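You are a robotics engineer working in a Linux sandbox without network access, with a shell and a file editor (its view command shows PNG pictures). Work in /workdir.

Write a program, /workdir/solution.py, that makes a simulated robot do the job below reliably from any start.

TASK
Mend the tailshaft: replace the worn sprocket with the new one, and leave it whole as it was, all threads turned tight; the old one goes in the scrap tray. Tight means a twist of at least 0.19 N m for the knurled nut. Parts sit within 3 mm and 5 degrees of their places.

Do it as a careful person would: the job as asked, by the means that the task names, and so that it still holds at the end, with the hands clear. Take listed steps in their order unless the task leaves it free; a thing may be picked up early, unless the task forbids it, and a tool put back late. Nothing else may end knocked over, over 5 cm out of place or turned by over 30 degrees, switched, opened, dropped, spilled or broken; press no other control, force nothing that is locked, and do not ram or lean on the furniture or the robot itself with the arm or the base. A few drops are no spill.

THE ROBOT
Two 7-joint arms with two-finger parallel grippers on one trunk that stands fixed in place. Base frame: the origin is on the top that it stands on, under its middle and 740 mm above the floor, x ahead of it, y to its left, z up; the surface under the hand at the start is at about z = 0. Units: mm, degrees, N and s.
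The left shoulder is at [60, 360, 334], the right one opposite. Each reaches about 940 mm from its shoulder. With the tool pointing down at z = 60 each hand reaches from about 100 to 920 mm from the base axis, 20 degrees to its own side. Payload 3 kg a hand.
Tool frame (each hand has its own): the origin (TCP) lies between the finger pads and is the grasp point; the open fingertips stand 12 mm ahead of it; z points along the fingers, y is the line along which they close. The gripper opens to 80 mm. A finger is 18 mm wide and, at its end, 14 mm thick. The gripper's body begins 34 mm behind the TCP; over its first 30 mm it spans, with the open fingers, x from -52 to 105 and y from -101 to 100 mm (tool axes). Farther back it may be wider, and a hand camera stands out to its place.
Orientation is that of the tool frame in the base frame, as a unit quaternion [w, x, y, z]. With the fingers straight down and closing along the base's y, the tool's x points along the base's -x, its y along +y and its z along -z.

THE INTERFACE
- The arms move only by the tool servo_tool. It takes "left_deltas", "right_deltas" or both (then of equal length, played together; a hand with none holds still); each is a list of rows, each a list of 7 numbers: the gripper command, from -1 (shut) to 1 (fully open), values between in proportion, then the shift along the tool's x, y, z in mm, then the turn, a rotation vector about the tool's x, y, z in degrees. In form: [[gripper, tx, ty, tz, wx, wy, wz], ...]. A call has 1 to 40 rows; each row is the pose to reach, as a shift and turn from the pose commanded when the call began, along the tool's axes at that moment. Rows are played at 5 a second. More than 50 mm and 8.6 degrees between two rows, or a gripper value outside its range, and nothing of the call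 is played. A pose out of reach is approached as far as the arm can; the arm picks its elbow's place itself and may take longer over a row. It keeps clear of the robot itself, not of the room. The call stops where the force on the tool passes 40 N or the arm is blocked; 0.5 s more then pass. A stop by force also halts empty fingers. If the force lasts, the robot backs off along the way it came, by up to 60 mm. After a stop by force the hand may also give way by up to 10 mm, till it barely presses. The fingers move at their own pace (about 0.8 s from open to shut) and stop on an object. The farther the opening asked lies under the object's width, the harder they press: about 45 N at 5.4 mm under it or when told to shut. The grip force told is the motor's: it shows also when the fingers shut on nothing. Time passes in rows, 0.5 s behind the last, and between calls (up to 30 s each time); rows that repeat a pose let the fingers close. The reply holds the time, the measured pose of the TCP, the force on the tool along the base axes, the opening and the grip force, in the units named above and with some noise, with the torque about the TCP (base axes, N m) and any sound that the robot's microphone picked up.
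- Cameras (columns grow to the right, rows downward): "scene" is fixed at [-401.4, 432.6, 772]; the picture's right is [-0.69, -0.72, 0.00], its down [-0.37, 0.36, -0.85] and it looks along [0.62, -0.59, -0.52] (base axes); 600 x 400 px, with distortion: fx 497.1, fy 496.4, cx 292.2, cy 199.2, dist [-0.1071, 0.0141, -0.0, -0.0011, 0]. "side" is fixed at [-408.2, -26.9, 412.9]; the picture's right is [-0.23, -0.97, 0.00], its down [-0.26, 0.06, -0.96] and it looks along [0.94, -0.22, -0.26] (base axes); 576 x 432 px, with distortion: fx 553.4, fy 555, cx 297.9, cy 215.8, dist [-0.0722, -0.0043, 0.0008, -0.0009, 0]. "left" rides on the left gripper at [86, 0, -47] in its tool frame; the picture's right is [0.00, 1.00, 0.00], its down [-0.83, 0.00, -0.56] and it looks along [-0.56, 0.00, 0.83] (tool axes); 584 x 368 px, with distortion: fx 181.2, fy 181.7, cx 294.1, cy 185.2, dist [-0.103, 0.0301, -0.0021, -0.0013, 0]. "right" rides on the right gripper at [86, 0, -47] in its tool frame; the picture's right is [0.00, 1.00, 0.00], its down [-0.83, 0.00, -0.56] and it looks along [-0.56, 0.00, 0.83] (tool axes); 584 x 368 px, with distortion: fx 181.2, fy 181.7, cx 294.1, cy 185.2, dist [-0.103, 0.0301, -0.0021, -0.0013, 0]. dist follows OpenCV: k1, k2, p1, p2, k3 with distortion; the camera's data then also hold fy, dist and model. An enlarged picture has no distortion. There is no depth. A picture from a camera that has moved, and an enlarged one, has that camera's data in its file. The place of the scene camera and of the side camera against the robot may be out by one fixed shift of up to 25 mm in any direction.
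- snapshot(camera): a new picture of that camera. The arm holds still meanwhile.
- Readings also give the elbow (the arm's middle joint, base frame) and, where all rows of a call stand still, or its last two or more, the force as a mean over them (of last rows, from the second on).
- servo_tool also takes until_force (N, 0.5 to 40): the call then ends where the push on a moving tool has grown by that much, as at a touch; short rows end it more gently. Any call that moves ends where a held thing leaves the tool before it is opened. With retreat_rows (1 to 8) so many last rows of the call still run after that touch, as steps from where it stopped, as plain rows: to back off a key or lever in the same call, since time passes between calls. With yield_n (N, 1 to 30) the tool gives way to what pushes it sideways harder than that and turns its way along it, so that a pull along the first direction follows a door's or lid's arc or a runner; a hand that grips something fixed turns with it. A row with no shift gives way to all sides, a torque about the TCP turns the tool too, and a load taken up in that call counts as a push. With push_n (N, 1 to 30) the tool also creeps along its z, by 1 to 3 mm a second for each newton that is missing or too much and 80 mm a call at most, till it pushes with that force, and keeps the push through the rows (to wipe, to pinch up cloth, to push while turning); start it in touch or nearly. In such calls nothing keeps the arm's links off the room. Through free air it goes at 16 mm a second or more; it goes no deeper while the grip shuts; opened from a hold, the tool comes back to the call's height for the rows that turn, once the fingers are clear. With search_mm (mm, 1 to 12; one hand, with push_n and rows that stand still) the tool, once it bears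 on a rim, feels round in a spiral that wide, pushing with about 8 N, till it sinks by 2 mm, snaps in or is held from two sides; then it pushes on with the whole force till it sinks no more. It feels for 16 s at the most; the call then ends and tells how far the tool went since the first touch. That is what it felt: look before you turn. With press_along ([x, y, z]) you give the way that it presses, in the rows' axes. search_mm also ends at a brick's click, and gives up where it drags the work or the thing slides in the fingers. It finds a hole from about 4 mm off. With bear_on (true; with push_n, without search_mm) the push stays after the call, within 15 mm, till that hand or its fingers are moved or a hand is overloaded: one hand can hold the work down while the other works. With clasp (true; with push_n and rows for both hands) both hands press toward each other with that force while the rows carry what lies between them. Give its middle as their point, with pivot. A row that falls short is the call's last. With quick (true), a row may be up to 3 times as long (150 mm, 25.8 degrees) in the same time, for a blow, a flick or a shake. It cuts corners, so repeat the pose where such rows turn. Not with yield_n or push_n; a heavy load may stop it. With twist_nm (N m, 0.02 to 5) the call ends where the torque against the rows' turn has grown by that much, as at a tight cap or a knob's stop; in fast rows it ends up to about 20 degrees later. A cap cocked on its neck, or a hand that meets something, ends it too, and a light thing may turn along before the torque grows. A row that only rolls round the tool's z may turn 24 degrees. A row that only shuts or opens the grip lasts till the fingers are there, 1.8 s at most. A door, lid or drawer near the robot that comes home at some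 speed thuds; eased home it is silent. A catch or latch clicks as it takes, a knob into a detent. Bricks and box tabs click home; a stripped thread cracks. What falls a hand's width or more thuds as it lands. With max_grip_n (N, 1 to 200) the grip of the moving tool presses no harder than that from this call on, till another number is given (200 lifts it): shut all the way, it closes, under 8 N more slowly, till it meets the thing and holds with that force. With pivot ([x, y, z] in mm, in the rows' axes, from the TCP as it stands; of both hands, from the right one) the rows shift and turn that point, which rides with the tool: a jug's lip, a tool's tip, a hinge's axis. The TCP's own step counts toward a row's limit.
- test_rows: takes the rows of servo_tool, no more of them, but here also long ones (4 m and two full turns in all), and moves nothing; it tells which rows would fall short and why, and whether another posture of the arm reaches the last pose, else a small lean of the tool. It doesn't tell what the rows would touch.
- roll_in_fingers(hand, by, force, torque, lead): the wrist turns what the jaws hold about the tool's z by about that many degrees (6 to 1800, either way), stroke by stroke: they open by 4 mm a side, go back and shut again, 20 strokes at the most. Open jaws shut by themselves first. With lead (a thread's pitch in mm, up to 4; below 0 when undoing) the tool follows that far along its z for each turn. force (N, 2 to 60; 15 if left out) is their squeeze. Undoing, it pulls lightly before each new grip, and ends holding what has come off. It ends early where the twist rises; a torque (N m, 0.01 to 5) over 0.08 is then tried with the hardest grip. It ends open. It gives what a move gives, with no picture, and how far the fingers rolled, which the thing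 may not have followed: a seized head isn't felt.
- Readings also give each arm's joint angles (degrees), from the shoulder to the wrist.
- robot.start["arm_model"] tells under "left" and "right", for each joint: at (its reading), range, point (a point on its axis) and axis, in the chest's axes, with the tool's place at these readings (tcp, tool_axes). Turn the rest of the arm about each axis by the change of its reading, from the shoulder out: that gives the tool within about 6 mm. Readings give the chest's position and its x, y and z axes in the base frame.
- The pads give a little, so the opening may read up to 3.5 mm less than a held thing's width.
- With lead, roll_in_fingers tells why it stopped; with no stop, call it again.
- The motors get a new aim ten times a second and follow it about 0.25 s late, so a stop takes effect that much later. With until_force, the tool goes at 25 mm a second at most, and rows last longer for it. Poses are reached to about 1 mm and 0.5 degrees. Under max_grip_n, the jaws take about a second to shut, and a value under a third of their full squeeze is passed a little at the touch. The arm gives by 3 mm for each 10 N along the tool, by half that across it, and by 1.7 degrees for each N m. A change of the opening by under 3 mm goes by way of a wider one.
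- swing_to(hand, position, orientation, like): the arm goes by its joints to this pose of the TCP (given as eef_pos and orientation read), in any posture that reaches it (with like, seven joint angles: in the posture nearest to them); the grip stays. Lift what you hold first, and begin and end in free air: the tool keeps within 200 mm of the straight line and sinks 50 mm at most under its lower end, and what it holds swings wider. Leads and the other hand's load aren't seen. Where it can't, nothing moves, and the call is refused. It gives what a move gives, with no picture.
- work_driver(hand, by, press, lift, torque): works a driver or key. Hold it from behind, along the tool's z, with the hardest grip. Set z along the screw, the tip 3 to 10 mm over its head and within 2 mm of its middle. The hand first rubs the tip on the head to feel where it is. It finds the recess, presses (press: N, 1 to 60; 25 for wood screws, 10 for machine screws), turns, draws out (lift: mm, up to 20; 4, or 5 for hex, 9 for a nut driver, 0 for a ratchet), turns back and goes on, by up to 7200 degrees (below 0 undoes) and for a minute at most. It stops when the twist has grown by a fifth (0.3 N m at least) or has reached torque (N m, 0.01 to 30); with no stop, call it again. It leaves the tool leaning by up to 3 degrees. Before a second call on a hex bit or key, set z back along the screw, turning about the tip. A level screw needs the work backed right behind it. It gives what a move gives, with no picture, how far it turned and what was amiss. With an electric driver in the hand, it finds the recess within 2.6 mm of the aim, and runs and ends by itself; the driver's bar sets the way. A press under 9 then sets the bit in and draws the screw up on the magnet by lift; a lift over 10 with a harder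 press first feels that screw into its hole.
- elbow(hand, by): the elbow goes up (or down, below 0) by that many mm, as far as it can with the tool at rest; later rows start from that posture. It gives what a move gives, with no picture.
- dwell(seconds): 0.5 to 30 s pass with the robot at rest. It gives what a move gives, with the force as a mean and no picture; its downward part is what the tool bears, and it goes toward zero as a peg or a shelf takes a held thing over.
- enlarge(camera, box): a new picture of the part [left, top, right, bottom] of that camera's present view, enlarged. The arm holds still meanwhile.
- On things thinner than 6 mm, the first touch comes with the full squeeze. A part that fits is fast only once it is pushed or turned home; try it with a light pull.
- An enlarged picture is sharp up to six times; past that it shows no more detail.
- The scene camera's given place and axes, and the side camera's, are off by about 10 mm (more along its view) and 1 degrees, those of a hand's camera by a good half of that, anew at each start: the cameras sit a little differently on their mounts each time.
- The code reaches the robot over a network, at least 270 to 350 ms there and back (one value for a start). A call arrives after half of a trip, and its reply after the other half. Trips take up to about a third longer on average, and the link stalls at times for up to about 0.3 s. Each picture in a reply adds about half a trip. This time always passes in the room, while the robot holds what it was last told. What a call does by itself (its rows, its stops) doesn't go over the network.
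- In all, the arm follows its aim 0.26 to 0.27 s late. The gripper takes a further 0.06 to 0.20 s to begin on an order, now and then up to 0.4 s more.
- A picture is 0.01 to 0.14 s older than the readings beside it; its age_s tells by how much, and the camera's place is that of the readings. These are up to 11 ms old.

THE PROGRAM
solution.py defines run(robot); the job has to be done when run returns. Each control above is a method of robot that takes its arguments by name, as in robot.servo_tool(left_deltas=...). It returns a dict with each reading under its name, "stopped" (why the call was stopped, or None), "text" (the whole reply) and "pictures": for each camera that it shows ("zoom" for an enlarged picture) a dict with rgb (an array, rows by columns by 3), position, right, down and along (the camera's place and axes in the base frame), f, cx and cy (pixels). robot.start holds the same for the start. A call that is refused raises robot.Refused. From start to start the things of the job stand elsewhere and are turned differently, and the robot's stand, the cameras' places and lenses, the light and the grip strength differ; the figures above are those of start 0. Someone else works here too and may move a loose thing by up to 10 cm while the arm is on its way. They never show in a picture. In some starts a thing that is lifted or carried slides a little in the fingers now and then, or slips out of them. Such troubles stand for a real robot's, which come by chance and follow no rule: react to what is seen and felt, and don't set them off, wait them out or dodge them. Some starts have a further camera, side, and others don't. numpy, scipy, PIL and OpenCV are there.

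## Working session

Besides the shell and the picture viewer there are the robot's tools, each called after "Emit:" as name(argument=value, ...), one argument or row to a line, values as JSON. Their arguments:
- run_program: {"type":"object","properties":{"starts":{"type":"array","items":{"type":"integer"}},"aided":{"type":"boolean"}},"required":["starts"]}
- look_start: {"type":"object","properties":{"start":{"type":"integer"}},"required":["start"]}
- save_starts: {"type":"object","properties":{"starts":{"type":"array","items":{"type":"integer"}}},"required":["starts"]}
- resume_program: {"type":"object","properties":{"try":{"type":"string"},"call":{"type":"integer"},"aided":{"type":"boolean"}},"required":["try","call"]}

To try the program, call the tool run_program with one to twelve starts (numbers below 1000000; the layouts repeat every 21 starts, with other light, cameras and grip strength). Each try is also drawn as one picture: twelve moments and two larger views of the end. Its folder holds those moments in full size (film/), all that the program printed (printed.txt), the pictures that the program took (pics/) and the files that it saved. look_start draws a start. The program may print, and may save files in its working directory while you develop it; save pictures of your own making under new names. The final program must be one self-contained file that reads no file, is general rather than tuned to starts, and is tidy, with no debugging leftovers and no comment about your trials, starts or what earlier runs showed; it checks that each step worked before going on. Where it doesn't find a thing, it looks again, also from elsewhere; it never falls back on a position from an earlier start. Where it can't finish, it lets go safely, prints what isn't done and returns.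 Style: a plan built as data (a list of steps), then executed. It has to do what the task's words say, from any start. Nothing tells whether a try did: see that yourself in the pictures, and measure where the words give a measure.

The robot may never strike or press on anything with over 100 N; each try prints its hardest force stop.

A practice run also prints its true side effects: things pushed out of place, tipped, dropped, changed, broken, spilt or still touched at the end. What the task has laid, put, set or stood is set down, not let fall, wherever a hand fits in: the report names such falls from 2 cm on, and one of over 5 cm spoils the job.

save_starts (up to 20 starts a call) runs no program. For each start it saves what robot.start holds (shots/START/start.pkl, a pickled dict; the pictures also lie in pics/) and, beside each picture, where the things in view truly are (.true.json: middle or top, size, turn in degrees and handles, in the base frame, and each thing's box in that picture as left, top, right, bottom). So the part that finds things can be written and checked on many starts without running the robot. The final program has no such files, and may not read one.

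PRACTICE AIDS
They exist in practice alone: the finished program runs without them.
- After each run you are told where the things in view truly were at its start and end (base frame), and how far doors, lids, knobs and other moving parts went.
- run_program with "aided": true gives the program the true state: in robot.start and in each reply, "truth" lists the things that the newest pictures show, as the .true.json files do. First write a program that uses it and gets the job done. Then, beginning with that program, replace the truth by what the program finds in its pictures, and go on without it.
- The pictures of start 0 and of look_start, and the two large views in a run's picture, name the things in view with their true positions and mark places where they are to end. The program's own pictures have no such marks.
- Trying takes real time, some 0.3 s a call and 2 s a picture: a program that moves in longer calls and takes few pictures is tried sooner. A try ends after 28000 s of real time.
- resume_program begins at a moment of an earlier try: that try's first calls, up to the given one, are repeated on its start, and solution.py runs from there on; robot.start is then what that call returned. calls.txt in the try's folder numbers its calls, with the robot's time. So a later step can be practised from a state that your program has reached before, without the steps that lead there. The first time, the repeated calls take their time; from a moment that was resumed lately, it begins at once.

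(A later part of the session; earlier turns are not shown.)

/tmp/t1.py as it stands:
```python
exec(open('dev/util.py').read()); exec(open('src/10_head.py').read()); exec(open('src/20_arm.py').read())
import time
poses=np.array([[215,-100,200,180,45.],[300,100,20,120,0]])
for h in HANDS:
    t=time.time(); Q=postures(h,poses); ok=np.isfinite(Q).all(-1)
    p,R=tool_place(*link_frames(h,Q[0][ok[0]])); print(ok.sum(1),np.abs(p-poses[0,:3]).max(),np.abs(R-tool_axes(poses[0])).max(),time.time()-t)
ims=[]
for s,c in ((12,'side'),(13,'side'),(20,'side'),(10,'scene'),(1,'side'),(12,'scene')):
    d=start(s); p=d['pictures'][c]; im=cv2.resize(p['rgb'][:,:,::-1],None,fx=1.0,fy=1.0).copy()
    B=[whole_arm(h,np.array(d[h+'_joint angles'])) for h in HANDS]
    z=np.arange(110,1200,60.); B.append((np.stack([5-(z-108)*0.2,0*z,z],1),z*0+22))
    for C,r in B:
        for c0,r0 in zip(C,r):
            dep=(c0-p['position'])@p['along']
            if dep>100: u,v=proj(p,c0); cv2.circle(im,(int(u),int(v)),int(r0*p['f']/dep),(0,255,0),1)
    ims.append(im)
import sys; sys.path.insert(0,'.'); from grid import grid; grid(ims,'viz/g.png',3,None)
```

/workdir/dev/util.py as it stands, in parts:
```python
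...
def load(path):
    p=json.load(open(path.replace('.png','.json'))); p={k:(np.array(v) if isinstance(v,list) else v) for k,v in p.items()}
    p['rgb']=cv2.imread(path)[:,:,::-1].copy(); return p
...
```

```bash
cd /workdir; cat src/10_head.py src/15_parts.py src/20_arm.py
```

```text
"""Mend the tailshaft: strip the shaft, scrap the worn sprocket, fit the new one, rebuild and tighten.

Units are mm, degrees, N and s. A tool pose is (x, y, z, azimuth, tilt): the hand's camera lies
toward the azimuth, and the fingers lean that way by the tilt. Leaning by 45 degrees lets the
tall shaft pass between the gripper's body and its camera.
"""
from collections import namedtuple

import cv2
import numpy as np
from scipy import ndimage, optimize
from scipy.spatial.transform import Rotation

UP = np.array([0.0, 0.0, 1.0])
HANDS = ("left", "right")


class Trouble(Exception):
    """A step did not work; the message says what was seen or felt."""


def wrap(angle, period=360.0):
    return (np.asarray(angle) + period / 2) % period - period / 2


def heading(angle):
    a = np.radians(angle)
    return np.stack([np.cos(a), np.sin(a)], -1)


def bearing_of(vector):
    vector = np.asarray(vector)
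    return np.degrees(np.arctan2(vector[..., 1], vector[..., 0]))


def to_local(xy, place):
    """Plane points in the frame of place = (x, y, yaw)."""
    c, s = heading(place[2])
    dx, dy = xy[..., 0] - place[0], xy[..., 1] - place[1]
    return c * dx + s * dy, c * dy - s * dx


def from_local(points, place):
    """Points (..., 3) of a thing that stands at place = (x, y, yaw), in the base frame."""
    place = np.asarray(place, float)
    a = np.radians(place[..., 2:3])
    x, y, z = np.moveaxis(np.asarray(points, float), -1, 0)
    px = place[..., 0:1] + np.cos(a) * x - np.sin(a) * y
    py = place[..., 1:2] + np.sin(a) * x + np.cos(a) * y
    return np.stack([px, py, z + 0 * px], -1)


def other(hand):
    return "left" if hand == "right" else "right"


# ---------------------------------------------------------------- the parts

# seat: height of the part's underside on the shaft. square: it has a square bore.
Part = namedtuple("Part", "radius height seat square")
NUT, WORN, NEW, TRAY, SHAFT = "knurled nut", "worn sprocket", "new sprocket", "scrap tray", "tailshaft"
PARTS = {
    NUT: Part(18.0, 15.5, 114.3, False),
    "thrust collar": Part(13.0, 8.0, 106.0, False),
    "shaft bearing": Part(17.5, 12.0, 94.0, False),
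    "spacer sleeve": Part(14.0, 16.0, 78.0, False),
    "guide disc": Part(28.0, 12.0, 66.0, True),
    WORN: Part(35.0, 28.0, 38.0, True),
    NEW: Part(35.0, 28.0, 38.0, True),
}
BENCH = "bench"
SHAFT_TOP, THREAD_START, PITCH = 130.0, 124.7, 1.75
HUB_RADIUS, TEETH_TOP, TOOTH_ANGLE = 20.5, 20.0, 30.0
TRAY_HALF, TRAY_RIM, TRAY_FLOOR = (75.0, 60.0), 30.0, 4.0

# tips: how far the fingers' lowest corner stays over the part's underside.
# period: the jaws meet the part alike after a turn of so many degrees.
Grasp = namedtuple("Grasp", "tilt tips width period fits_shaft")


def grasps_of(name):
    """The ways to hold a part, the best first."""
    part = PARTS[name]
    width = 2 * part.radius
    if name in (WORN, NEW):
        return ([Grasp(45, 6.5, width, TOOTH_ANGLE, True)]
                + [Grasp(tilt, TEETH_TOP + 1.2, 2 * HUB_RADIUS, 15, False) for tilt in (0, 20, 40, 55)])
    if part.square:
        return [Grasp(tilt, 1.6, width, 15, tilt == 45) for tilt in (45, 0, 20)]
    tips = max(1.5, SHAFT_TOP - 43.5 - part.seat)
    return [Grasp(0, tips, width, 15, True)] + [Grasp(tilt, 1.5, width, 15, False) for tilt in (20, 40)]


def grip_offset(grasp):
    """The middle of the part's underside from the TCP: toward the azimuth, to its left, up."""
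    c, s = heading(grasp.tilt)
    return np.array([max(0.0, 12.5 * s - 9 * c), 0.0, -(grasp.tips + 12 * c + 9 * s)])


def holding_poses(place, azimuths, tilt, offset):
    """The tool poses (n, 5) that have a part so held at place = (x, y, z, yaw)."""
    azimuths = np.atleast_1d(azimuths).astype(float)
    turns = np.stack([0 * azimuths, 0 * azimuths, azimuths], -1)
    position = place[:3] - from_local(offset[None], turns)[:, 0]
    return np.column_stack([position, azimuths, np.full_like(azimuths, tilt)])


def part_balls(name, tilt, offset):
    """Balls over a held part, in the tool frame."""
    part = PARTS[name]
    size = min(part.height / 2 + 2, part.radius)
    ring = (part.radius - size + 2) * heading(np.arange(0, 360, 45))
    centres = np.column_stack([ring, np.full(8, part.height / 2)]) + offset
    return np.column_stack([centres @ tool_axes([0, 0, 0, 0, tilt]), np.full(8, size)])


# ---------------------------------------------------------------- the arms

BASE = {"left": np.array([60.0, 360.0, 1.0]), "right": np.array([60.0, -360.0, 1.0])}
SIGN = {"left": np.array([-1.0, 1, -1, 1, -1, 1, -1]), "right": np.ones(7)}
Q_MIN = np.array([-164.0, -99, -164, 6, -164, -33, -209])
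Q_MAX = np.array([164.0, 99, 164, 174, 164, 179, 119])
# With all joints at zero an arm stands straight up; its joints turn about z and y in turn.
JOINT_POINT = np.array([[0, 0, 333], [0, 0, 333], [0, 0, 333], [82.5, 0, 649],
                        [0, 0, 1033], [0, 0, 1033], [-88, 0, 1033]])
JOINT_AXIS = np.array([[0.0, j % 2, 1 - j % 2] for j in range(7)])
TCP_AT_ZERO = np.array([-88.0, 0.0, 1240.0])
# Balls that cover an arm in that posture: link, x, y, z, radius. The last five are the hand, roughly.
ARM_BALLS = np.array([
    [0, 0, 0, 170, 62], [0, 0, -20, 245, 60], [0, 0, -72, 333, 58], [0, 0, -25, 333, 58],
    [1, 0, 72, 333, 58], [1, 0, 25, 333, 58], [1, 0, 20, 425, 60], [1, 0, 0, 500, 58],
    [2, 10, 0, 565, 58], [2, 82, 58, 649, 55], [2, 55, 30, 620, 55],
    [3, 82, -58, 649, 55], [3, 40, -25, 690, 55], [3, 0, 0, 745, 56],
    [4, 0, 0, 805, 56], [4, 0, 45, 855, 45], [4, 0, 78, 905, 33], [4, 0, 90, 960, 33],
    [4, 0, 82, 1033, 49], [4, 0, 35, 1033, 49],
    [5, 0, 0, 1033, 50], [5, -45, 0, 1025, 48], [5, -88, 0, 995, 48], [5, -88, 0, 1045, 48],
    [6, -88, 0, 1100, 46], [6, -88, 65, 1118, 26], [6, -88, -65, 1118, 26],
    [6, -88, 0, 1180, 42], [6, -88, 66, 1180, 40], [6, -88, -66, 1180, 40], [6, -88, 0, 1230, 35],
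    [6, 4, 0, 1185, 22]], float)
BALL_LINK = ARM_BALLS[:, 0].astype(int)
ARM_RADII = ARM_BALLS[:, 4]
INNER, OUTER, FREE_LINKS = slice(0, 9), slice(18, None), slice(8, -5)
# Balls over the gripper's body, its block and its camera, in the tool frame: x, y, z, radius.
HAND_BALLS = np.array(
    [[x, y, -42, 9] for x in (-12, 12) for y in np.linspace(-93, 93, 9)]
    + [[0, y, -75, 25] for y in np.linspace(-78, 78, 5)]
    + [[-46, y, z, 9] for y in (-10, 10) for z in (-40, -66)]
    + [[92, 0, -55, 21], [65, 0, -76, 9], [42, 0, -88, 9]], float)


def finger_balls(width):
    return np.array([[0, s * (width / 2 + y), z, r] for s in (-1, 1)
                     for y, z, r in ((6, 3, 9), (10, -12, 9), (18, -27, 10))], float)


def tool_axes(pose):
    """Rotation matrices (..., 3, 3) of poses (..., 5)."""
    pose = np.asarray(pose, float)
    a, t = np.radians(pose[..., 3]), np.radians(pose[..., 4])
    ca, sa, ct, st = np.cos(a), np.sin(a), np.cos(t), np.sin(t)
    rows = [[ct * ca, sa, st * ca], [ct * sa, -ca, st * sa], [st, 0 * st, -ct]]
    return np.stack([np.stack(r, -1) for r in rows], -2)


def pose_from(position, axes):
    azimuth = np.degrees(np.arctan2(axes[0, 1], -axes[1, 1]))
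    return np.array([*position, azimuth, np.degrees(np.arctan2(axes[2, 0], -axes[2, 2]))])


def turned(frame, joint, angle):
    """frame (..., 3, 3) turned by angle (radians) about that joint's own axis."""
    i, j = (2, 0) if joint % 2 else (0, 1)
    c, s = np.cos(angle)[..., None], np.sin(angle)[..., None]
    out = frame.copy()
    out[..., i] = c * frame[..., i] + s * frame[..., j]
    out[..., j] = c * frame[..., j] - s * frame[..., i]
    return out


def link_frames(hand, q):
    """Axes (..., 7, 3, 3) and joint points (..., 7, 3) of the links for joint angles (..., 7)."""
    q = np.radians(np.asarray(q) * SIGN[hand])
    frame = np.broadcast_to(np.eye(3), q.shape[:-1] + (3, 3))
    point, last, frames, points = BASE[hand], np.zeros(3), [], []
    for j in range(7):
        point = point + frame @ (JOINT_POINT[j] - last)
        frame, last = turned(frame, j, q[..., j]), JOINT_POINT[j]
        frames.append(frame)
        points.append(point)
    return np.stack(frames, -3), np.stack(points, -2)


def tool_place(frames, points):
    axes = frames[..., 6, :, :]
    return points[..., 6, :] + axes @ (TCP_AT_ZERO - JOINT_POINT[6]), axes


def arm_centres(frames, points):
    offsets = ARM_BALLS[:, 1:4] - JOINT_POINT[BALL_LINK]
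    return points[..., BALL_LINK, :] + np.einsum("...kab,kb->...ka", frames[..., BALL_LINK, :, :], offsets)


def tool_centres(position, axes, balls):
    return position[..., None, :] + balls[:, :3] @ np.swapaxes(axes, -1, -2)


def follow(hand, q, positions, goals):
    """Joint angles (n, m, 7) along tool places (n, m), by least joint motion as the robot does it.

    NaN from where a path cannot be followed.
    """
    path, lost = [], np.zeros(len(q), bool)
    for k in range(positions.shape[1]):
        for _ in range(3):
            frames, points = link_frames(hand, q)
            position, axes = tool_place(frames, points)
            twist = 0.5 * np.cross(axes, goals[:, k], axis=1).sum(2)
            error = np.concatenate([(positions[:, k] - position) / 1000, twist], 1)
            spin = np.einsum("njab,jb->nja", frames, JOINT_AXIS) * SIGN[hand][:, None]
            columns = np.concatenate([np.cross(spin, position[:, None] - points) / 1000, spin], 2)
            gram = np.swapaxes(columns, 1, 2) @ columns + 2e-5 * np.eye(6)
            step = np.degrees(columns @ np.linalg.solve(gram, error[..., None]))[..., 0]
            q = q + step * np.minimum(1, 15 / (np.abs(step).max(1, keepdims=True) + 1e-9))
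        lost |= np.abs(step).max(1) > 1
        path.append(np.where(lost[:, None], np.nan, q))
    return np.stack(path, 1)


def joint_room(q):
    """Degrees left to the nearest joint limit; NaN counts as none."""
    return np.nan_to_num(np.minimum(q - Q_MIN, Q_MAX - q).min(-1), nan=-99.0)


def postures(hand, poses):
    """All postures (n, m, 7) that reach poses (n, 5), over the last joint's range; NaN where none."""
    upper, fore = np.hypot(82.5, 316), np.hypot(82.5, 384)
    q7 = np.radians(np.arange(Q_MIN[6] + 6, Q_MAX[6] - 5, 3.0)) * SIGN[hand][6] + np.zeros((len(poses), 1))
    frame6 = turned(np.broadcast_to(tool_axes(poses)[:, None], q7.shape + (3, 3)), 6, -q7)
    reach = poses[:, None, :3] - frame6 @ (TCP_AT_ZERO - JOINT_POINT[5]) - BASE[hand] - JOINT_POINT[0]
    span = np.linalg.norm(reach, axis=-1)
    u, found = reach / span[..., None], []
    with np.errstate(invalid="ignore", divide="ignore"):
        q4 = (np.arctan2(82.5, 316) + np.arctan2(82.5, 384)
              + np.arccos((span ** 2 - upper ** 2 - fore ** 2) / (2 * upper * fore)))
        lean = q4 - np.arctan2(82.5 - 82.5 * np.cos(q4) + 384 * np.sin(q4),
                               316 + 82.5 * np.sin(q4) + 384 * np.cos(q4))
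        along = (u * frame6[..., 1]).sum(-1)
        across = frame6[..., 1] - along[..., None] * u
        size = np.linalg.norm(across, axis=-1)
        across, c = across / size[..., None], -along / (np.tan(lean) * size)
        for swivel in (1, -1):
            e = c[..., None] * across + swivel * np.sqrt(1 - c * c)[..., None] * np.cross(u, across)
            forearm, hinge = np.cos(lean)[..., None] * u + np.sin(lean)[..., None] * e, np.cross(u, e)
            frame4 = np.stack([np.cross(hinge, forearm), hinge, forearm], -1)
            frame3, m = turned(frame4, 3, -q4), np.swapaxes(frame4, -1, -2) @ frame6
            q5, q6 = np.arctan2(-m[..., 0, 1], m[..., 1, 1]), np.arctan2(-m[..., 2, 0], m[..., 2, 2])
            for s in (1, -1):
                found.append(np.stack([np.arctan2(s * frame3[..., 1, 2], s * frame3[..., 0, 2]),
                                       s * np.arccos(np.clip(frame3[..., 2, 2], -1, 1)),
                                       np.arctan2(s * frame3[..., 2, 1], -s * frame3[..., 2, 0]),
                                       q4, q5, q6, q7], -1))
    return np.degrees(np.concatenate(found, 1)) * SIGN[hand]
```

```bash
cd /workdir; cat src/30_room.py src/40_plan.py src/50_motion.py
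```

```text
# ---------------------------------------------------------------- the room

CELL = 5.0
GRID = np.stack(np.meshgrid(np.arange(-700, 1100, CELL), np.arange(-1100, 1100, CELL), indexing="ij"), -1)
TALL = 280.0  # taken as the height of whatever hides a large piece of the bench
# Upright solids: x, y, yaw, half length, half width, rounding, top.
TRUNK = np.array([[0, 0, 0, 0, 0, 52, 38], [0, 0, 0, 0, 0, 42, 100], [-19, 0, 0, 84, 16, 12, 110],
                  [18, 360, 0, 64, 45, 50, 40], [18, -360, 0, 64, 45, 50, 40],
                  [22, 360, 0, 38, 14, 68, 145], [22, -360, 0, 38, 14, 68, 145]], float)
POLE_FOOT, POLE_AXIS, POLE_RADIUS = np.array([27.0, 0, 0]), np.array([-0.196, 0, 0.9806]), 24.0


def on_grid(field, points):
    cells = (points[..., :2] - GRID[0, 0]) / CELL
    flat = ndimage.map_coordinates(field, cells.reshape(-1, 2).T, order=1, mode="nearest")
    return flat.reshape(points.shape[:-1])


def distance_from(mask):
    """Signed distance (mm) of each cell from the cells of a mask."""
    outer, inner = (cv2.distanceTransform(m.astype(np.uint8), cv2.DIST_L2, 5) for m in (~mask, mask))
    return CELL * np.clip(np.where(mask, 0.5 - inner, outer - 0.5), -400, 400)


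def beyond(first, second):
    """Signed distance from a corner, given the signed distances from its two sides."""
    return np.hypot(np.maximum(first, 0), np.maximum(second, 0)) + np.minimum(np.maximum(first, second), 0)


def beside_solids(points, solids):
    """Level distances (..., m) of points from upright solids."""
    c, s = heading(solids[:, 2]).T
    dx, dy = points[..., 0:1] - solids[:, 0], points[..., 1:2] - solids[:, 1]
    along, across = np.abs(c * dx + s * dy) - solids[:, 3], np.abs(c * dy - s * dx) - solids[:, 4]
    return beyond(along, across) - solids[:, 5]


def from_solids(points, solids):
    return beyond(beside_solids(points, solids), points[..., 2:3] - solids[:, 6]).min(-1)


def from_pole(points):
    offset = points - POLE_FOOT
    return np.linalg.norm(offset - (offset @ POLE_AXIS)[..., None] * POLE_AXIS, axis=-1) - POLE_RADIUS


def between_balls(centres, radii, others, other_radii):
    """The least gap (...) between two sets of balls."""
    square = ((centres ** 2).sum(-1)[..., None] + (others ** 2).sum(-1)[..., None, :]
              - 2 * centres @ np.swapaxes(others, -1, -2))
    return (np.sqrt(np.maximum(square, 0)) - radii[:, None] - other_radii).min((-1, -2))


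class Room:
    """What is known of the surroundings. Gaps are in mm beyond the margins that must be kept."""

    def __init__(self, joints):
        self.places = {}  # name -> (x, y, z of the underside, yaw)
        self.seen_low = np.zeros(GRID.shape[:2], bool)
        ring = heading(np.arange(0, 360, 30))
        self.indoors = [BASE[hand][:2] + 250 * ring for hand in HANDS]
        for hand in HANDS:
            centres = arm_centres(*link_frames(hand, joints[hand]))
            self.indoors.append((centres[:, None, :2] + ARM_RADII[:, None, None] * ring).reshape(-1, 2))
        self.under_robot = beside_solids(GRID, TRUNK).min(-1)
        self.add_view(self.seen_low)

    def add_view(self, low):
        """Take in the cells that a picture shows to hold nothing tall."""
        self.seen_low = self.seen_low | low
        hidden = ~self.seen_low & (self.under_robot > 30)
        core = distance_from(hidden) < -55
        self.from_tall = distance_from(hidden & (distance_from(core) < 85))
        points = np.vstack(self.indoors + [GRID[distance_from(self.seen_low) < -10]])
        hull = cv2.convexHull(np.round((points - GRID[0, 0]) / CELL).astype(np.int32)[:, ::-1])
        inside = cv2.fillConvexPoly(np.zeros(GRID.shape[:2], np.uint8), hull, 1)
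        self.from_walls = distance_from(inside == 0)

    def solids_of(self, name):
        x, y, z, yaw = self.places[name]
        if name == SHAFT:
            return [[x, y, 0, 0, 0, 9, SHAFT_TOP], [x, y, 0, 0, 0, 30, 38],
                    [x, y, yaw, 50, 38, 0, 12], [x, y, yaw, 76, 14, 0, 14]]
        if name == TRAY:
            a, b = TRAY_HALF
            sides = from_local([[a - 4, 0, 0], [4 - a, 0, 0], [0, b - 4, 0], [0, 4 - b, 0]], (x, y, yaw))
            return [[*side[:2], yaw, *half, 4, TRAY_RIM]
                    for side, half in zip(sides, [(0, b - 4)] * 2 + [(a - 4, 0)] * 2)]
        return [[x, y, 0, 0, 0, PARTS[name].radius, z + PARTS[name].height]]

    def solids(self, skip=()):
        return np.vstack([TRUNK] + [self.solids_of(name) for name in self.places if name not in skip])

    def on_shaft(self, name):
        return (name in self.places and SHAFT in self.places
                and np.hypot(*(self.places[name] - self.places[SHAFT])[:2]) < 8)

    def stack(self):
        """The shaft and the parts on it."""
        return [name for name in self.places if self.on_shaft(name)]

    def ball_gap(self, centres, radii, solids):
        tall = beyond(on_grid(self.from_tall, centres), centres[..., 2] - TALL) - 8
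        nearest = np.minimum.reduce([tall, on_grid(self.from_walls, centres), from_pole(centres) - 4,
                                     from_solids(centres, solids) - 3])
        return (nearest - radii).min(-1)

    def tool_gap(self, position, axes, balls, skip=()):
        return self.ball_gap(tool_centres(position, axes, balls), balls[:, 3], self.solids(skip))

    def arm_gap(self, hand, frames, points, other_joints):
        """The gap round an arm's links: to the room, to the other arm and to itself."""
        centres = arm_centres(frames, points)
        links, radii = centres[..., FREE_LINKS, :], ARM_RADII[FREE_LINKS] + 12
        solids = self.solids()
        others = arm_centres(*link_frames(other(hand), other_joints))
        return np.minimum.reduce([
            self.ball_gap(links, radii, solids[solids[:, 6] > 45]),
            (links[..., 2] - radii).min(-1) - 35,
            (from_pole(centres) - ARM_RADII).min(-1) - 25,
            between_balls(centres, ARM_RADII, others, ARM_RADII) - 30,
            between_balls(centres[..., OUTER, :], ARM_RADII[OUTER],
                          centres[..., INNER, :], ARM_RADII[INNER]) - 25])

    def whole_gap(self, hand, q, balls, other_joints):
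        frames, points = link_frames(hand, q)
        position, axes = tool_place(frames, points)
        over_bench = (tool_centres(position, axes, balls)[..., 2] - balls[:, 3]).min(-1) - 12
        return np.minimum.reduce([self.arm_gap(hand, frames, points, other_joints), over_bench,
                                  self.tool_gap(position, axes, balls)])

    def free_spots(self, name):
        """Places on the bare bench for a part, the handiest first."""
        radius, spots = PARTS[name].radius, GRID[::4, ::4].reshape(-1, 2)
        from_shaft = np.hypot(*(spots - self.places[SHAFT][:2]).T)
        spots, from_shaft = spots[from_shaft < 600], from_shaft[from_shaft < 600]
        solids = self.solids([name])
        if TRAY in self.places:
            solids = np.vstack([solids, [*self.places[TRAY][[0, 1, 3]], *TRAY_HALF, 0, TRAY_RIM]])
        beside = beside_solids(spots, solids) - radius
        high = np.minimum(beside[:, solids[:, 6] > 45].min(1), on_grid(self.from_tall, spots) - radius)
        bare = np.minimum(beside.min(1), on_grid(distance_from(~self.seen_low), spots) - radius + 15)
        cost = from_shaft + 2 * np.maximum(0, 130 - high) + 3 * np.maximum(0, 50 - bare)
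        if name != NEW and NEW in self.places and not self.on_shaft(NEW):
            cost += np.maximum(0, 150 - np.hypot(*(spots - self.places[NEW][:2]).T))
        chosen = []
        for spot in spots[np.argsort(cost)][(bare > 25)[np.argsort(cost)]]:
            if all(np.hypot(*(spot - earlier)) > 45 for earlier in chosen):
                chosen.append(spot)
                yield np.array([*spot, 0.0, 0.0])


# ---------------------------------------------------------------- choosing postures and ways

# A working pose, and the posture from which the hand comes straight down to it by rise.
Stance = namedtuple("Stance", "cost hand pose rise joints")


def raised(pose, by):
    return np.asarray(pose, float) + np.multiply.outer(by, [0, 0, 1, 0, 0])


def tool_balls(width):
    return np.vstack([HAND_BALLS, finger_balls(width)])


def awkwardness(q, gap):
    """A cost for postures that are near a limit or near an obstacle; infinite where they won't do."""
    room = joint_room(q)
    cost = np.maximum(0, 22 - room) + 0.8 * np.maximum(0, 30 - gap)
    return np.where((room > 3) & (gap > 0), cost, np.inf)


class Planner:
    def __init__(self, room, arms):
        self.room, self.arms = room, arms
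        self.rest = {}  # the posture in which each arm is out of the other's way
        self.refused = []  # stances that the robot could not take
        self.random = np.random.default_rng(0)

    def other_joints(self, hand):
        return self.rest.get(other(hand), self.arms.joints(other(hand)))

    def posture_cost(self, hand, q):
        cost, sound = np.full(q.shape[:-1], np.inf), joint_room(q) > 3
        if sound.any():
            gap = self.room.arm_gap(hand, *link_frames(hand, q[sound]), self.other_joints(hand))
            cost[sound] = awkwardness(q[sound], gap)
        return cost

    def refusal_cost(self, hand, poses):
        cost = np.zeros(len(poses))
        for stance in self.refused:
            here = np.linalg.norm(poses[:, :3] - stance.pose[:3], axis=1) < 30
            turn = np.abs(wrap(poses[:, 3] - stance.pose[3])) + np.abs(poses[:, 4] - stance.pose[4])
            cost += here * (stance.hand == hand) * np.where(turn < 8, 1e6, np.maximum(0, 45 - turn))
        return np.where(cost < 1e6, cost, np.inf)

    def stances(self, hand, poses, rise, balls, skip=()):
        """A stance for each of the poses that has one, the best first."""
        line = raised(poses[:, None], np.linspace(0, rise, 2 + int(rise // 30)))
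        gap = self.room.tool_gap(line[..., :3], tool_axes(line), balls, skip).min(1)
        crowding = np.where(gap > 0, 0.8 * np.maximum(0, 20 - gap), np.inf) + self.refusal_cost(hand, poses)
        line, crowding = line[np.isfinite(crowding)], crowding[np.isfinite(crowding)]
        if not len(line):
            return []
        q = postures(hand, line[:, 0])
        effort = (0.06 * np.abs(q - self.arms.joints(hand)).max(-1)
                  + 0.05 * np.abs(q[..., 2]) + 0.03 * np.abs(q[..., 4]))
        first = np.nan_to_num(self.posture_cost(hand, q) + effort, nan=np.inf, posinf=np.inf)
        order = np.argsort(first, axis=1)[:, [0, 4, 12]]
        i, k = np.nonzero(np.isfinite(np.take_along_axis(first, order, 1)))
        if not len(i):
            return []
        j = order[i, k]
        path = follow(hand, q[i, j], line[i, :, :3], tool_axes(line[i]))
        cost = self.posture_cost(hand, path).max(1) + effort[i, j] + crowding[i]
        best = {}
        for n in np.argsort(cost)[:np.isfinite(cost).sum()]:
            best.setdefault(i[n], Stance(cost[n], hand, line[i[n], 0], rise, path[n, -1]))
        return list(best.values())

    def roll(self, hand, position, rise):
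        """The widest sweep of the upright hand about a point: a stance at its middle, and half its angle."""
        poses = np.array([[*position, azimuth, 0] for azimuth in range(0, 360, 15)], float)
        balls, stack, turns = tool_balls(50), self.room.stack(), np.arange(0, 121, 6.0)
        found = self.stances(hand, poses, rise, balls, stack)
        if not found:
            return None, 0
        poses, q = np.array([s.pose for s in found]), np.array([s.joints for s in found])
        line = raised(poses[:, None], np.linspace(rise, 0, 3))
        q, worst = follow(hand, q, line[..., :3], tool_axes(line))[:, -1], 0
        for way in (1, -1):
            arc = poses[:, None] + np.multiply.outer(way * turns, [0, 0, 0, 1, 0])
            path = follow(hand, np.nan_to_num(q), arc[..., :3], tool_axes(arc))
            gap = self.room.tool_gap(arc[..., :3], tool_axes(arc), balls, stack)
            cost = np.where(gap > 2, self.posture_cost(hand, path), np.inf)
            worst = np.maximum(worst, np.maximum.accumulate(cost, 1))
        total = worst + 2500 / (turns + 0.1) + 0.3 * np.array([s.cost for s in found])[:, None]
        i, k = np.unravel_index(np.argmin(total), total.shape)
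        return (found[i]._replace(cost=total[i, k]), turns[k]) if np.isfinite(total[i, k]) else (None, 0)

    def choose_rest(self, hand, work):
        """A posture that keeps this arm far from the work points."""
        low, high = [-160, -25, -20, 25, -20, 20, -120], [160, 25, 20, 150, 20, 120, 60]
        q = self.random.uniform(low, high, (1500, 7))
        gap = self.room.whole_gap(hand, q, tool_balls(80), self.arms.joints(other(hand)))
        centres = arm_centres(*link_frames(hand, q))[:, 7:]
        apart = between_balls(centres, ARM_RADII[7:], work, np.zeros(len(work)))
        effort = 0.25 * np.abs(q - self.arms.joints(hand)).max(-1)
        self.rest[hand] = q[np.argmax(np.minimum(apart, 330) + 4 * np.minimum(gap, 30) - effort)]

    def swings_clear(self, hand, starts, ends, balls, count):
        """Which straight joint paths (n, 7) keep their distance, and the robot's rules for a swing."""
        share = np.linspace(0, 1, count)
        q = starts[:, None] + share[:, None] * (ends - starts)[:, None]
        gap = self.room.whole_gap(hand, q, balls, self.arms.joints(other(hand)))
        growth = 0.15 * np.abs(ends - starts).max(1, keepdims=True)
        needed = np.minimum(12, np.minimum(gap[:, :1] + growth * share, gap[:, -1:] + growth * (1 - share)))
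        tool = tool_place(*link_frames(hand, q))[0]
        chord = tool[:, :1] + share[:, None] * (tool[:, -1:] - tool[:, :1])
        return ((gap >= needed - 3).all(1) & (np.linalg.norm(tool - chord, axis=-1).max(1) < 170)
                & (tool[..., 2].min(1) > tool[:, [0, -1], 2].min(1) - 35))

    def routes(self, hand, goal, balls):
        """Lists of postures that lead to the goal by straight joint paths, the quickest first."""
        start = self.arms.joints(hand)

        def sound(route):
            legs = zip([start] + route, route)
            return all(self.swings_clear(hand, a[None], b[None], balls, 4 + int(np.abs(a - b).max() / 1.5))[0]
                       for a, b in legs)

        if sound([goal]):
            yield [goal]
        ends = np.array([start, goal])
        position, axes = tool_place(*link_frames(hand, ends))
        heights = np.multiply.outer(np.arange(40, 401, 40), UP)
        lifted = follow(hand, ends, position[:, None] + heights, np.repeat(axes[:, None], len(heights), 1))
        anchors = np.vstack([ends, lifted.reshape(-1, 7)])
        anchors = anchors[joint_room(anchors) > 0]
        for spread, count in ((12, 120), (35, 400)):
            pairs = anchors[self.random.integers(len(anchors), size=(2, count))]
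            share = self.random.uniform(size=(count, 1))
            mixed = share * pairs[0] + (1 - share) * pairs[1] + self.random.normal(0, spread, (count, 7))
            vias = np.vstack([anchors[2:], np.clip(mixed, Q_MIN + 8, Q_MAX - 8)])
            vias = vias[self.room.whole_gap(hand, vias, balls, self.arms.joints(other(hand))) > 8]
            if not len(vias):
                continue
            out, home = (vias[self.swings_clear(hand, 0 * vias + end, vias, balls, 8)] for end in ends)
            length = (np.linalg.norm(out - start, axis=1)[:, None] + np.linalg.norm(home - goal, axis=1))
            between = np.linalg.norm(out[:, None] - home, axis=2)
            order = np.argsort(length + between + 60 * (between > 0), axis=None)
            for some in np.split(order[:640], [40, 240]):
                i, j = np.unravel_index(some, length.shape) if len(some) else ([], [])
                if not len(i):
                    break
                clear = self.swings_clear(hand, out[i], home[j], balls, 8)
                for a, b in list(zip(i[clear], j[clear]))[:12]:
                    route = [out[a], home[b], goal] if between[a, b] > 0 else [out[a], goal]
                    if sound(route):
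                        yield route


# ---------------------------------------------------------------- talking to the robot

class Arms:
    """Sends moves, and keeps the newest readings and the pose that each hand was last told."""

    def __init__(self, robot):
        self.robot, self.reply = robot, robot.start
        self.aim = {hand: self.place(hand) for hand in HANDS}
        self.opening = {hand: 80.0 for hand in HANDS}

    def call(self, method, **arguments):
        reply = getattr(self.robot, method)(**arguments)
        if "left_eef_pos" in reply:
            self.reply = reply
        return reply

    def joints(self, hand):
        return np.array(self.reply[f"{hand}_joint angles"], float)

    def width(self, hand):
        return self.reply[f"{hand}_gripper_width"]

    def place(self, hand):
        w, x, y, z = self.reply[f"{hand}_orientation"]
        return np.array(self.reply[f"{hand}_eef_pos"], float), Rotation.from_quat([x, y, z, w]).as_matrix()

    def pose(self, hand):
        return pose_from(*self.place(hand))

    def aimed(self, hand):
        return pose_from(*self.aim[hand])

    def rows(self, hand, poses, openings=None):
        position, axes = self.aim[hand]
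        grips = np.clip(np.full(len(poses), self.opening[hand] if openings is None else openings) / 40 - 1, -1, 1)
        turns = Rotation.from_matrix(axes.T @ tool_axes(poses)).as_rotvec(degrees=True)
        return np.column_stack([grips, (poses[:, :3] - position) @ axes, turns]).round(4).tolist()

    def line_to(self, hand, pose, step):
        start = self.aimed(hand)
        change = pose - start
        change[3] = wrap(change[3])
        count = int(np.ceil(max(np.linalg.norm(change[:3]) / step, np.abs(change[3:]).sum() / 8, 1)))
        return start + np.multiply.outer(np.linspace(0, 1, min(count, 38) + 1)[1:], change)

    def play(self, hand, poses, openings=None, **options):
        """Go through the poses; gives the reason if the hand did not get to the last one."""
        reply = self.call("servo_tool", **{f"{hand}_deltas": self.rows(hand, poses, openings)}, **options)
        stop = reply["stopped"] or ("out of reach" if "out of reach" in reply["text"] else None)
        self.aim[hand] = poses[-1, :3], tool_axes(poses[-1])
        if stop and "on the row's line" in stop and np.ptp(poses[:, [0, 1, 3]], axis=0).max() < 0.5:
            self.aim[hand] = np.append(poses[-1, :2], self.pose(hand)[2]), self.aim[hand][1]
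        elif stop or "push_n" in options or "yield_n" in options:
            self.aim[hand] = self.place(hand)
        return stop

    def glide(self, hand, pose, step=25.0, settle=0, **options):
        poses = self.line_to(hand, pose, step)
        return self.play(hand, np.vstack([poses] + [poses[-1]] * settle), **options)

    def can_glide(self, hand, pose):
        rows = self.rows(hand, self.line_to(hand, pose, 40.0))
        return "fall short" not in self.call("test_rows", **{f"{hand}_deltas": rows})["text"]

    def set_jaws(self, hand, opening, **options):
        self.opening[hand] = float(min(opening, 80.0))
        self.play(hand, self.aimed(hand)[None], **options)

    def swing(self, hand, joints, pose=None):
        """Go by the joints to a posture; pose is where exactly its tool is meant to be."""
        position, axes = tool_place(*link_frames(hand, joints)) if pose is None else (pose[:3], tool_axes(pose))
        x, y, z, w = Rotation.from_matrix(axes).as_quat().tolist()
        try:
            self.call("swing_to", hand=hand, position=position.tolist(), orientation=[w, x, y, z],
                      like=joints.tolist())
        except self.robot.Refused:
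            return False
        arrived = not self.reply["stopped"] and np.linalg.norm(self.place(hand)[0] - position) < 5
        self.aim[hand] = (position, axes) if arrived else self.place(hand)
        return arrived and np.abs(self.joints(hand) - joints).max() < 15
```

```bash
cd /workdir; cat dev/util.py dev/xlib.py dev/t1.py; ls -la data dev shots/0 shots/0/pics; cat shots/0/pics/000_left.json; cat shots/0/pics/000_left.true.json | head -c 3000
```

```text
exec(open('/workdir/dev/lib0.py').read())
def load(path):
    p=json.load(open(path.replace('.png','.json'))); p={k:(np.array(v) if isinstance(v,list) else v) for k,v in p.items()}
    p['rgb']=cv2.imread(path)[:,:,::-1].copy(); return p
def ortho(p,z,x0,x1,y0,y1,s=1.0,grid=50):
    X,Y=np.meshgrid(np.arange(x1,x0,-s),np.arange(y1,y0,-s),indexing='ij')
    P=np.stack([X,Y,np.full_like(X,z)],-1); u,v=proj(p,P)
    im=cv2.remap(p['rgb'][:,:,::-1],u.astype('f4'),v.astype('f4'),cv2.INTER_CUBIC)
    if grid:
        o=im.copy()
        for x in np.arange(np.ceil(x0/grid)*grid,x1,grid):
            r=int((x1-x)/s); cv2.line(o,(0,r),(im.shape[1],r),(0,255,255),1); cv2.putText(im,str(int(x)),(2,r-2),0,0.4,(0,255,255))
        for y in np.arange(np.ceil(y0/grid)*grid,y1,grid):
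            c=int((y1-y)/s); cv2.line(o,(c,0),(c,im.shape[0]),(0,255,255),1); cv2.putText(im,str(int(y)),(c+2,12),0,0.4,(0,255,255))
        im=cv2.addWeighted(im,0.8,o,0.2,0)
    return im
def ray(p,u,v):
    pt=np.array([[[u,v]]],float); K=np.array([[p['f'],0,p['cx']],[0,p.get('fy',p['f']),p['cy']],[0,0,1]])
    x,y=cv2.undistortPoints(pt,K,np.array(p.get('dist',np.zeros(5)),float))[0,0]
    d=x*p['right']+y*p['down']+p['along']; return d/np.linalg.norm(d)
import glob
def start(s): return pickle.load(open(f'/workdir/shots/{s}/start.pkl','rb'))
def truth(s):
    T={}
    for k in (s%21,s%21+21,s%21+42):
        for f in glob.glob(f'/workdir/shots/{k}/pics/*.true.json'):
            for t in json.load(open(f))['things']:
                n=t['name']
                if n=='guide disc' and t['centre'][2]<50: continue
                c=t.get('centre',t.get('top')); T[n]=(np.array(c[:2]),t['yaw'])
    return T


import pickle, time, re
np.set_printoptions(precision=1,suppress=True,linewidth=160)
LOG=open('log.txt','w')
def say(*a): print(*a,file=LOG,flush=True)
def proj_(p, X):
    d=np.asarray(X,float)-p['position']
    x,y,z=d@p['right'],d@p['down'],d@p['along']
    x,y=x/z,y/z
    if p.get('dist') is not None:
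        k1,k2,p1,p2,k3=p['dist']; r2=x*x+y*y; k=1+k1*r2+k2*r2*r2+k3*r2**3
        x,y=x*k+2*p1*x*y+p2*(r2+2*x*x), y*k+p1*(r2+2*y*y)+2*p2*x*y
    return p['cx']+p['f']*x, p['cy']+p.get('fy',p['f'])*y
class X:
    def __init__(s,robot):
        s.arms=Arms(robot); s.room=Room({h:s.arms.joints(h) for h in HANDS}); s.pl=Planner(s.room,s.arms); s.log=[]; s.wide={}
    def know(s,S,yaw,L,tray,new):
        x,y=to_local(GRID,(*S,yaw)); low=(x>-650)&(x<630)&(y>-280)&(y<570)
        x,y=to_local(GRID,L); low&=~((abs(x)<215)&(abs(y)<102)); s.room.add_view(low)
        s.room.places[SHAFT]=np.array([*S,0,yaw])
        for n,p in PARTS.items(): s.room.places[n]=np.array([*S,p.seat,yaw])
        s.room.places[NEW]=np.array([*new[:2],0,new[2]]); s.room.places[TRAY]=np.array([*tray[:2],0,tray[2]])
    def rest(s,h):
        S=s.room.places[SHAFT][:2]
        s.pl.choose_rest(h,np.array([[*S,200],[*S,450],[*((S+BASE[other(h)][:2])/2),550],[0,0,300]])); s.to(h,s.pl.rest[h])
    def to(s,h,q,pose=None,balls=None):
        for route in s.pl.routes(h,q,tool_balls(80) if balls is None else balls):
            ok=all(s.arms.swing(h,k,pose if k is route[-1] else None) for k in route)
            if not ok: say('swing failed',s.arms.reply['stopped'])
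            return ok
        say('no route')
    def go(s,h,poses,rise=0,skip=()):
        f=s.pl.stances(h,np.atleast_2d(np.array(poses,float)),rise,tool_balls(80),skip)
        if not f: say('no stance',poses); return None
        return f[0] if s.to(h,f[0].joints,raised(f[0].pose,rise)) else None
    def pic(s,h,at=None,half=50,tag=''):
        a=s.arms
        if at is None: r=a.call('snapshot',camera=h); p=r['pictures'][h]; s.wide[h]=(p,a.place(h))
        else:
            p,(t0,R0)=s.wide[h]; t,R=a.place(h); M=R@R0.T; p=dict(p,position=t+M@(p['position']-t0),**{k:M@p[k] for k in('right','down','along')})
            u,v=proj_(p,at); hv=max(31,p['f']*half/np.linalg.norm(np.array(at)-p['position'])); hu=hv*584/368
            u=np.clip(u,hu,584-hu); v=np.clip(v,hv,368-hv)
            r=a.call('enlarge',camera=h,box=[int(u-hu),int(v-hv),int(u+hu),int(v+hv)]); p=r['pictures']['zoom']
        s.log.append(dict(hand=h,tag=tag,pic=p,truth=r.get('truth'),joints={k:a.joints(k) for k in HANDS},tool=a.place(h))); return p
    def save(s): pickle.dump(s.log,open('log.pkl','wb'))
import sys,time
exec(open('/workdir/dev/util.py').read()); start_of=start
exec(open('/workdir/built.py').read())
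class FakeArms:
    def __init__(s,st): s.q={h:np.array(st[h+'_joint angles'],float) for h in HANDS}
    def joints(s,h): return s.q[h]
def true_low(T):
    S,yaw=T['knurled nut']; x,y=to_local(GRID,(*S,yaw)); low=(x>-650)&(x<630)&(y>-280)&(y<570)
    L=T.get('leaflet')
    if L is None: L=(from_local([[-120,350,0]],(*S,yaw))[0,:2],yaw)
    x,y=to_local(GRID,(*L[0],L[1])); low&=~((abs(x)<215)&(abs(y)<102)); return low
def setup(s):
    T=truth(s); arms=FakeArms(start_of(s)); room=Room(arms.q); pl=Planner(room,arms); room.add_view(true_low(T))
    S,yaw=T['knurled nut']; room.places[SHAFT]=np.array([*S,0,yaw])
    for n,p in PARTS.items(): room.places[n]=np.array([*S,p.seat,yaw])
    room.places[NEW]=np.array([*T['new sprocket'][0],0,T['new sprocket'][1]]); room.places[TRAY]=np.array([*T['scrap tray'][0],0,T['scrap tray'][1]])
    for h in HANDS:
        work=np.array([[*S,200],[*S,450],[*((S+BASE[other(h)][:2])/2),550],[*room.places[TRAY][:2],300],[*room.places[NEW][:2],300]])
        pl.choose_rest(h,work); 
    return T,arms,room,pl
if __name__=='__main__':
  for s in range(21):
    t=time.time(); T,arms,room,pl=setup(s); S=room.places[SHAFT]; out=f'{s:2d} S{S[:2]}'
    def st(h,name,place,g,skip,rise):
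        ps=holding_poses(place,place[3]+np.arange(0,360,g.period),g.tilt,grip_offset(g))
        f=pl.stances(h,ps,rise,tool_balls(min(80,g.width+18)),skip); return f'{len(f)}/{f[0].cost:.0f}' if f else '-'
    print(out,'rest',[pl.rest[h].round() for h in HANDS])
    for h in HANDS:
        r,half=pl.roll(h,[*S[:2],128],45)
        print('   ',h,'roll',half,r and round(r.cost),'sleeve',st(h,'spacer sleeve',room.places['spacer sleeve'],grasps_of('spacer sleeve')[0],room.stack(),70),
          'worn',st(h,WORN,room.places[WORN],grasps_of(WORN)[0],room.stack(),110),
          'new',[st(h,NEW,room.places[NEW],g,[NEW],50) for g in grasps_of(NEW)],
          'tray',[st(h,WORN,room.places[TRAY]+[0,0,4,0],g,[WORN],50) for g in grasps_of(WORN)])
    print('   ',round(time.time()-t,1),'s')
data:
total 33732
drwxr-xr-x  2 agent agent    4096 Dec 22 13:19 .
drwxr-xr-x 10 agent agent    4096 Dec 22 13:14 ..
-rw-r--r--  1 agent agent 8480628 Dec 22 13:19 mast5.pkl
-rw-r--r--  1 agent agent 2601120 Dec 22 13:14 survey_0.pkl
-rw-r--r--  1 agent agent 2602172 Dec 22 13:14 survey_1.pkl
-rw-r--r--  1 agent agent 2601652 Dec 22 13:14 survey_13.pkl
-rw-r--r--  1 agent agent 2601640 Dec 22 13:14 survey_15.pkl
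-rw-r--r--  1 agent agent 2601652 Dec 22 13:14 survey_18.pkl
-rw-r--r--  1 agent agent 2602172 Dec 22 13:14 survey_2.pkl
-rw-r--r--  1 agent agent 2601640 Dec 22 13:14 survey_3.pkl
-rw-r--r--  1 agent agent 2601652 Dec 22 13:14 survey_7.pkl
-rw-r--r--  1 agent agent 2602172 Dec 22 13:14 survey_8.pkl
-rw-r--r--  1 agent agent 2601652 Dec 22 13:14 survey_9.pkl

dev:
total 76
drwxr-xr-x  2 agent agent 4096 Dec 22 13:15 .
drwxr-xr-x 10 agent agent 4096 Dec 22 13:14 ..
-rw-r--r--  1 agent agent  600 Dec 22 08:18 cams5.py
-rw-r--r--  1 agent agent  682 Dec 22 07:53 e1.py
-rw-r--r--  1 agent agent 1689 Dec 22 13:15 e10.py
-rw-r--r--  1 agent agent  747 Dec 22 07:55 e2.py
-rw-r--r--  1 agent agent 1997 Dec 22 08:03 e3.py
-rw-r--r--  1 agent agent 2158 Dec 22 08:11 e4.py
-rw-r--r--  1 agent agent 2273 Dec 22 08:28 e5.py
-rw-r--r--  1 agent agent 2620 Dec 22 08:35 e6.py
-rw-r--r--  1 agent agent 2964 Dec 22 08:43 e7.py
-rw-r--r--  1 agent agent  934 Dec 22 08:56 e8.py
-rw-r--r--  1 agent agent 1871 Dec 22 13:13 e9.py
-rw-r--r--  1 agent agent 2073 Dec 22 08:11 kin0.py
-rw-r--r--  1 agent agent 3214 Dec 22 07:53 lib0.py
-rw-r--r--  1 agent agent 2267 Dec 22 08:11 lib1.py
-rw-r--r--  1 agent agent 2130 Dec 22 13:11 t1.py
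-rw-r--r--  1 agent agent 1698 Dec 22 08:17 util.py
-rw-r--r--  1 agent agent 2648 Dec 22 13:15 xlib.py

shots/0:
total 2712
drwxr-xr-x  3 agent agent    4096 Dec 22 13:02 .
drwxr-xr-x 42 agent agent    4096 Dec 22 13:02 ..
drwxr-xr-x  2 agent agent    4096 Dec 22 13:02 pics
-rw-r--r--  1 agent agent 2761472 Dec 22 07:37 start.pkl

shots/0/pics:
total 1140
drwxr-xr-x 2 agent agent   4096 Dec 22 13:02 .
drwxr-xr-x 3 agent agent   4096 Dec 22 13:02 ..
-rw-r--r-- 1 agent agent    271 Jan  1  1970 000_left.json
-rw-r--r-- 1 agent agent 261839 Jan  1  1970 000_left.png
-rw-r--r-- 1 agent agent   1605 Jan  1  1970 000_left.true.json
-rw-r--r-- 1 agent agent    271 Jan  1  1970 000_right.json
-rw-r--r-- 1 agent agent 251970 Jan  1  1970 000_right.png
-rw-r--r-- 1 agent agent   1662 Jan  1  1970 000_right.true.json
-rw-r--r-- 1 agent agent    273 Jan  1  1970 000_scene.json
-rw-r--r-- 1 agent agent 311841 Jan  1  1970 000_scene.png
-rw-r--r-- 1 agent agent   1809 Jan  1  1970 000_scene.true.json
-rw-r--r-- 1 agent agent    277 Jan  1  1970 000_side.json
-rw-r--r-- 1 agent agent 292444 Jan  1  1970 000_side.png
-rw-r--r-- 1 agent agent   1809 Jan  1  1970 000_side.true.json
{"position": [398.2, -13.7, 388.8], "right": [-0.0021, 1.0, 0.0003], "down": [0.8273, 0.0016, 0.5617], "along": [0.5617, 0.0014, -0.8273], "f": 181.2, "cx": 294.1, "cy": 185.2, "fy": 181.7, "dist": [-0.103, 0.0301, -0.0021, -0.0013, 0], "model": "radial", "age_s": 0.038}{"time_s": 0.0, "things": [{"name": "guide disc", "centre": [223.0, -202.0, 32.0], "size": [56.0, 56.0, 12.0], "yaw": -45.0, "tilt": 0, "foot_top_z": [26.0, 38.0]}, {"name": "new sprocket", "centre": [289.0, -107.0, 14.0], "size": [70.0, 70.0, 28.0], "yaw": -156.0, "tilt": 0, "foot_top_z": [0.0, 28.0], "box": [209, -21, 257, 14]}, {"name": "guide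 disc", "centre": [223.0, -202.0, 72.0], "size": [56.0, 56.0, 12.0], "yaw": -45.0, "tilt": 0, "foot_top_z": [66.0, 78.0]}, {"name": "spacer sleeve", "centre": [223.0, -202.0, 86.0], "size": [28.0, 28.0, 16.0], "yaw": -45.0, "tilt": 0, "foot_top_z": [78.0, 94.0]}, {"name": "shaft bearing", "centre": [223.0, -202.0, 100.0], "size": [35.0, 35.0, 12.0], "yaw": -45.0, "tilt": 0, "foot_top_z": [94.0, 106.0]}, {"name": "thrust collar", "centre": [223.0, -202.0, 110.0], "size": [26.0, 26.0, 8.0], "yaw": -45.0, "tilt": 0, "foot_top_z": [106.0, 114.0]}, {"name": "knurled nut", "centre": [223.0, -202.0, 122.0], "size": [36.0, 36.0, 15.0], "yaw": -45.0, "tilt": 0, "foot_top_z": [115.0, 130.0]}, {"name": "worn sprocket", "centre": [223.0, -202.0, 52.0], "size": [70.0, 70.0, 28.0], "yaw": -45.0, "tilt": 0, "foot_top_z": [38.0, 66.0]}, {"name": "scrap tray", "top": [370.0, -308.0, 4.0], "size": [140.0, 110.0], "yaw": -46.0}, {"name": "leaflet", "centre": [507.0, 10.0, 133.0], "size": [420.0, 193.0, 265.0], "yaw": -62.0, "tilt": 0, "foot_top_z": [0.0, 265.0], "box": [201, -20, 641, 275]}, {"name": "scrap tray", "centre": [370.0, -308.0, 15.0], "size": [150.0, 120.0, 30.0], "yaw": -46.0, "tilt": 0, "foot_top_z": [0.0, 30.0], "box": [55, -38, 181, 107]}]}
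```

```bash
cd /workdir; python3 - <<'E'
import pickle,cv2,numpy as np
ims=[]
for s in (0,2,8):
    d=pickle.load(open(f'data/survey_{s}.pkl','rb'))
    for e in d:
        print(s,e['hand'],e['tag'],e['pic']['rgb'].shape,np.round(e['pic']['position']),e['pic']['f'])
        im=cv2.resize(e['pic']['rgb'],(584,368))
        ims.append(im)
rows=[np.hstack(ims[i:i+4]) for i in range(0,12,4)]
cv2.imwrite('viz/a.png',np.vstack(rows)[...,::-1])
E
```

```text
0 left survey (368, 584, 3) [197. 196. 526.] 181.2
0 left knurled nut (372, 584, 3) [197. 196. 526.] 935.6
0 left new sprocket (372, 584, 3) [197. 196. 526.] 974.8
0 right survey (368, 584, 3) [ 249. -194.  527.] 181.2
2 left survey (368, 584, 3) [197. 195. 527.] 181.2
2 left knurled nut (372, 584, 3) [197. 195. 527.] 939.6
2 left new sprocket (372, 584, 3) [197. 195. 527.] 944.4
2 right survey (368, 584, 3) [ 248. -254.  527.] 181.2
8 left survey (368, 584, 3) [249. 196. 527.] 181.2
8 left knurled nut (372, 584, 3) [249. 196. 527.] 1001.1
8 left new sprocket (372, 584, 3) [249. 196. 527.] 997.5
8 right survey (368, 584, 3) [ 248. -196.  527.] 181.2
```

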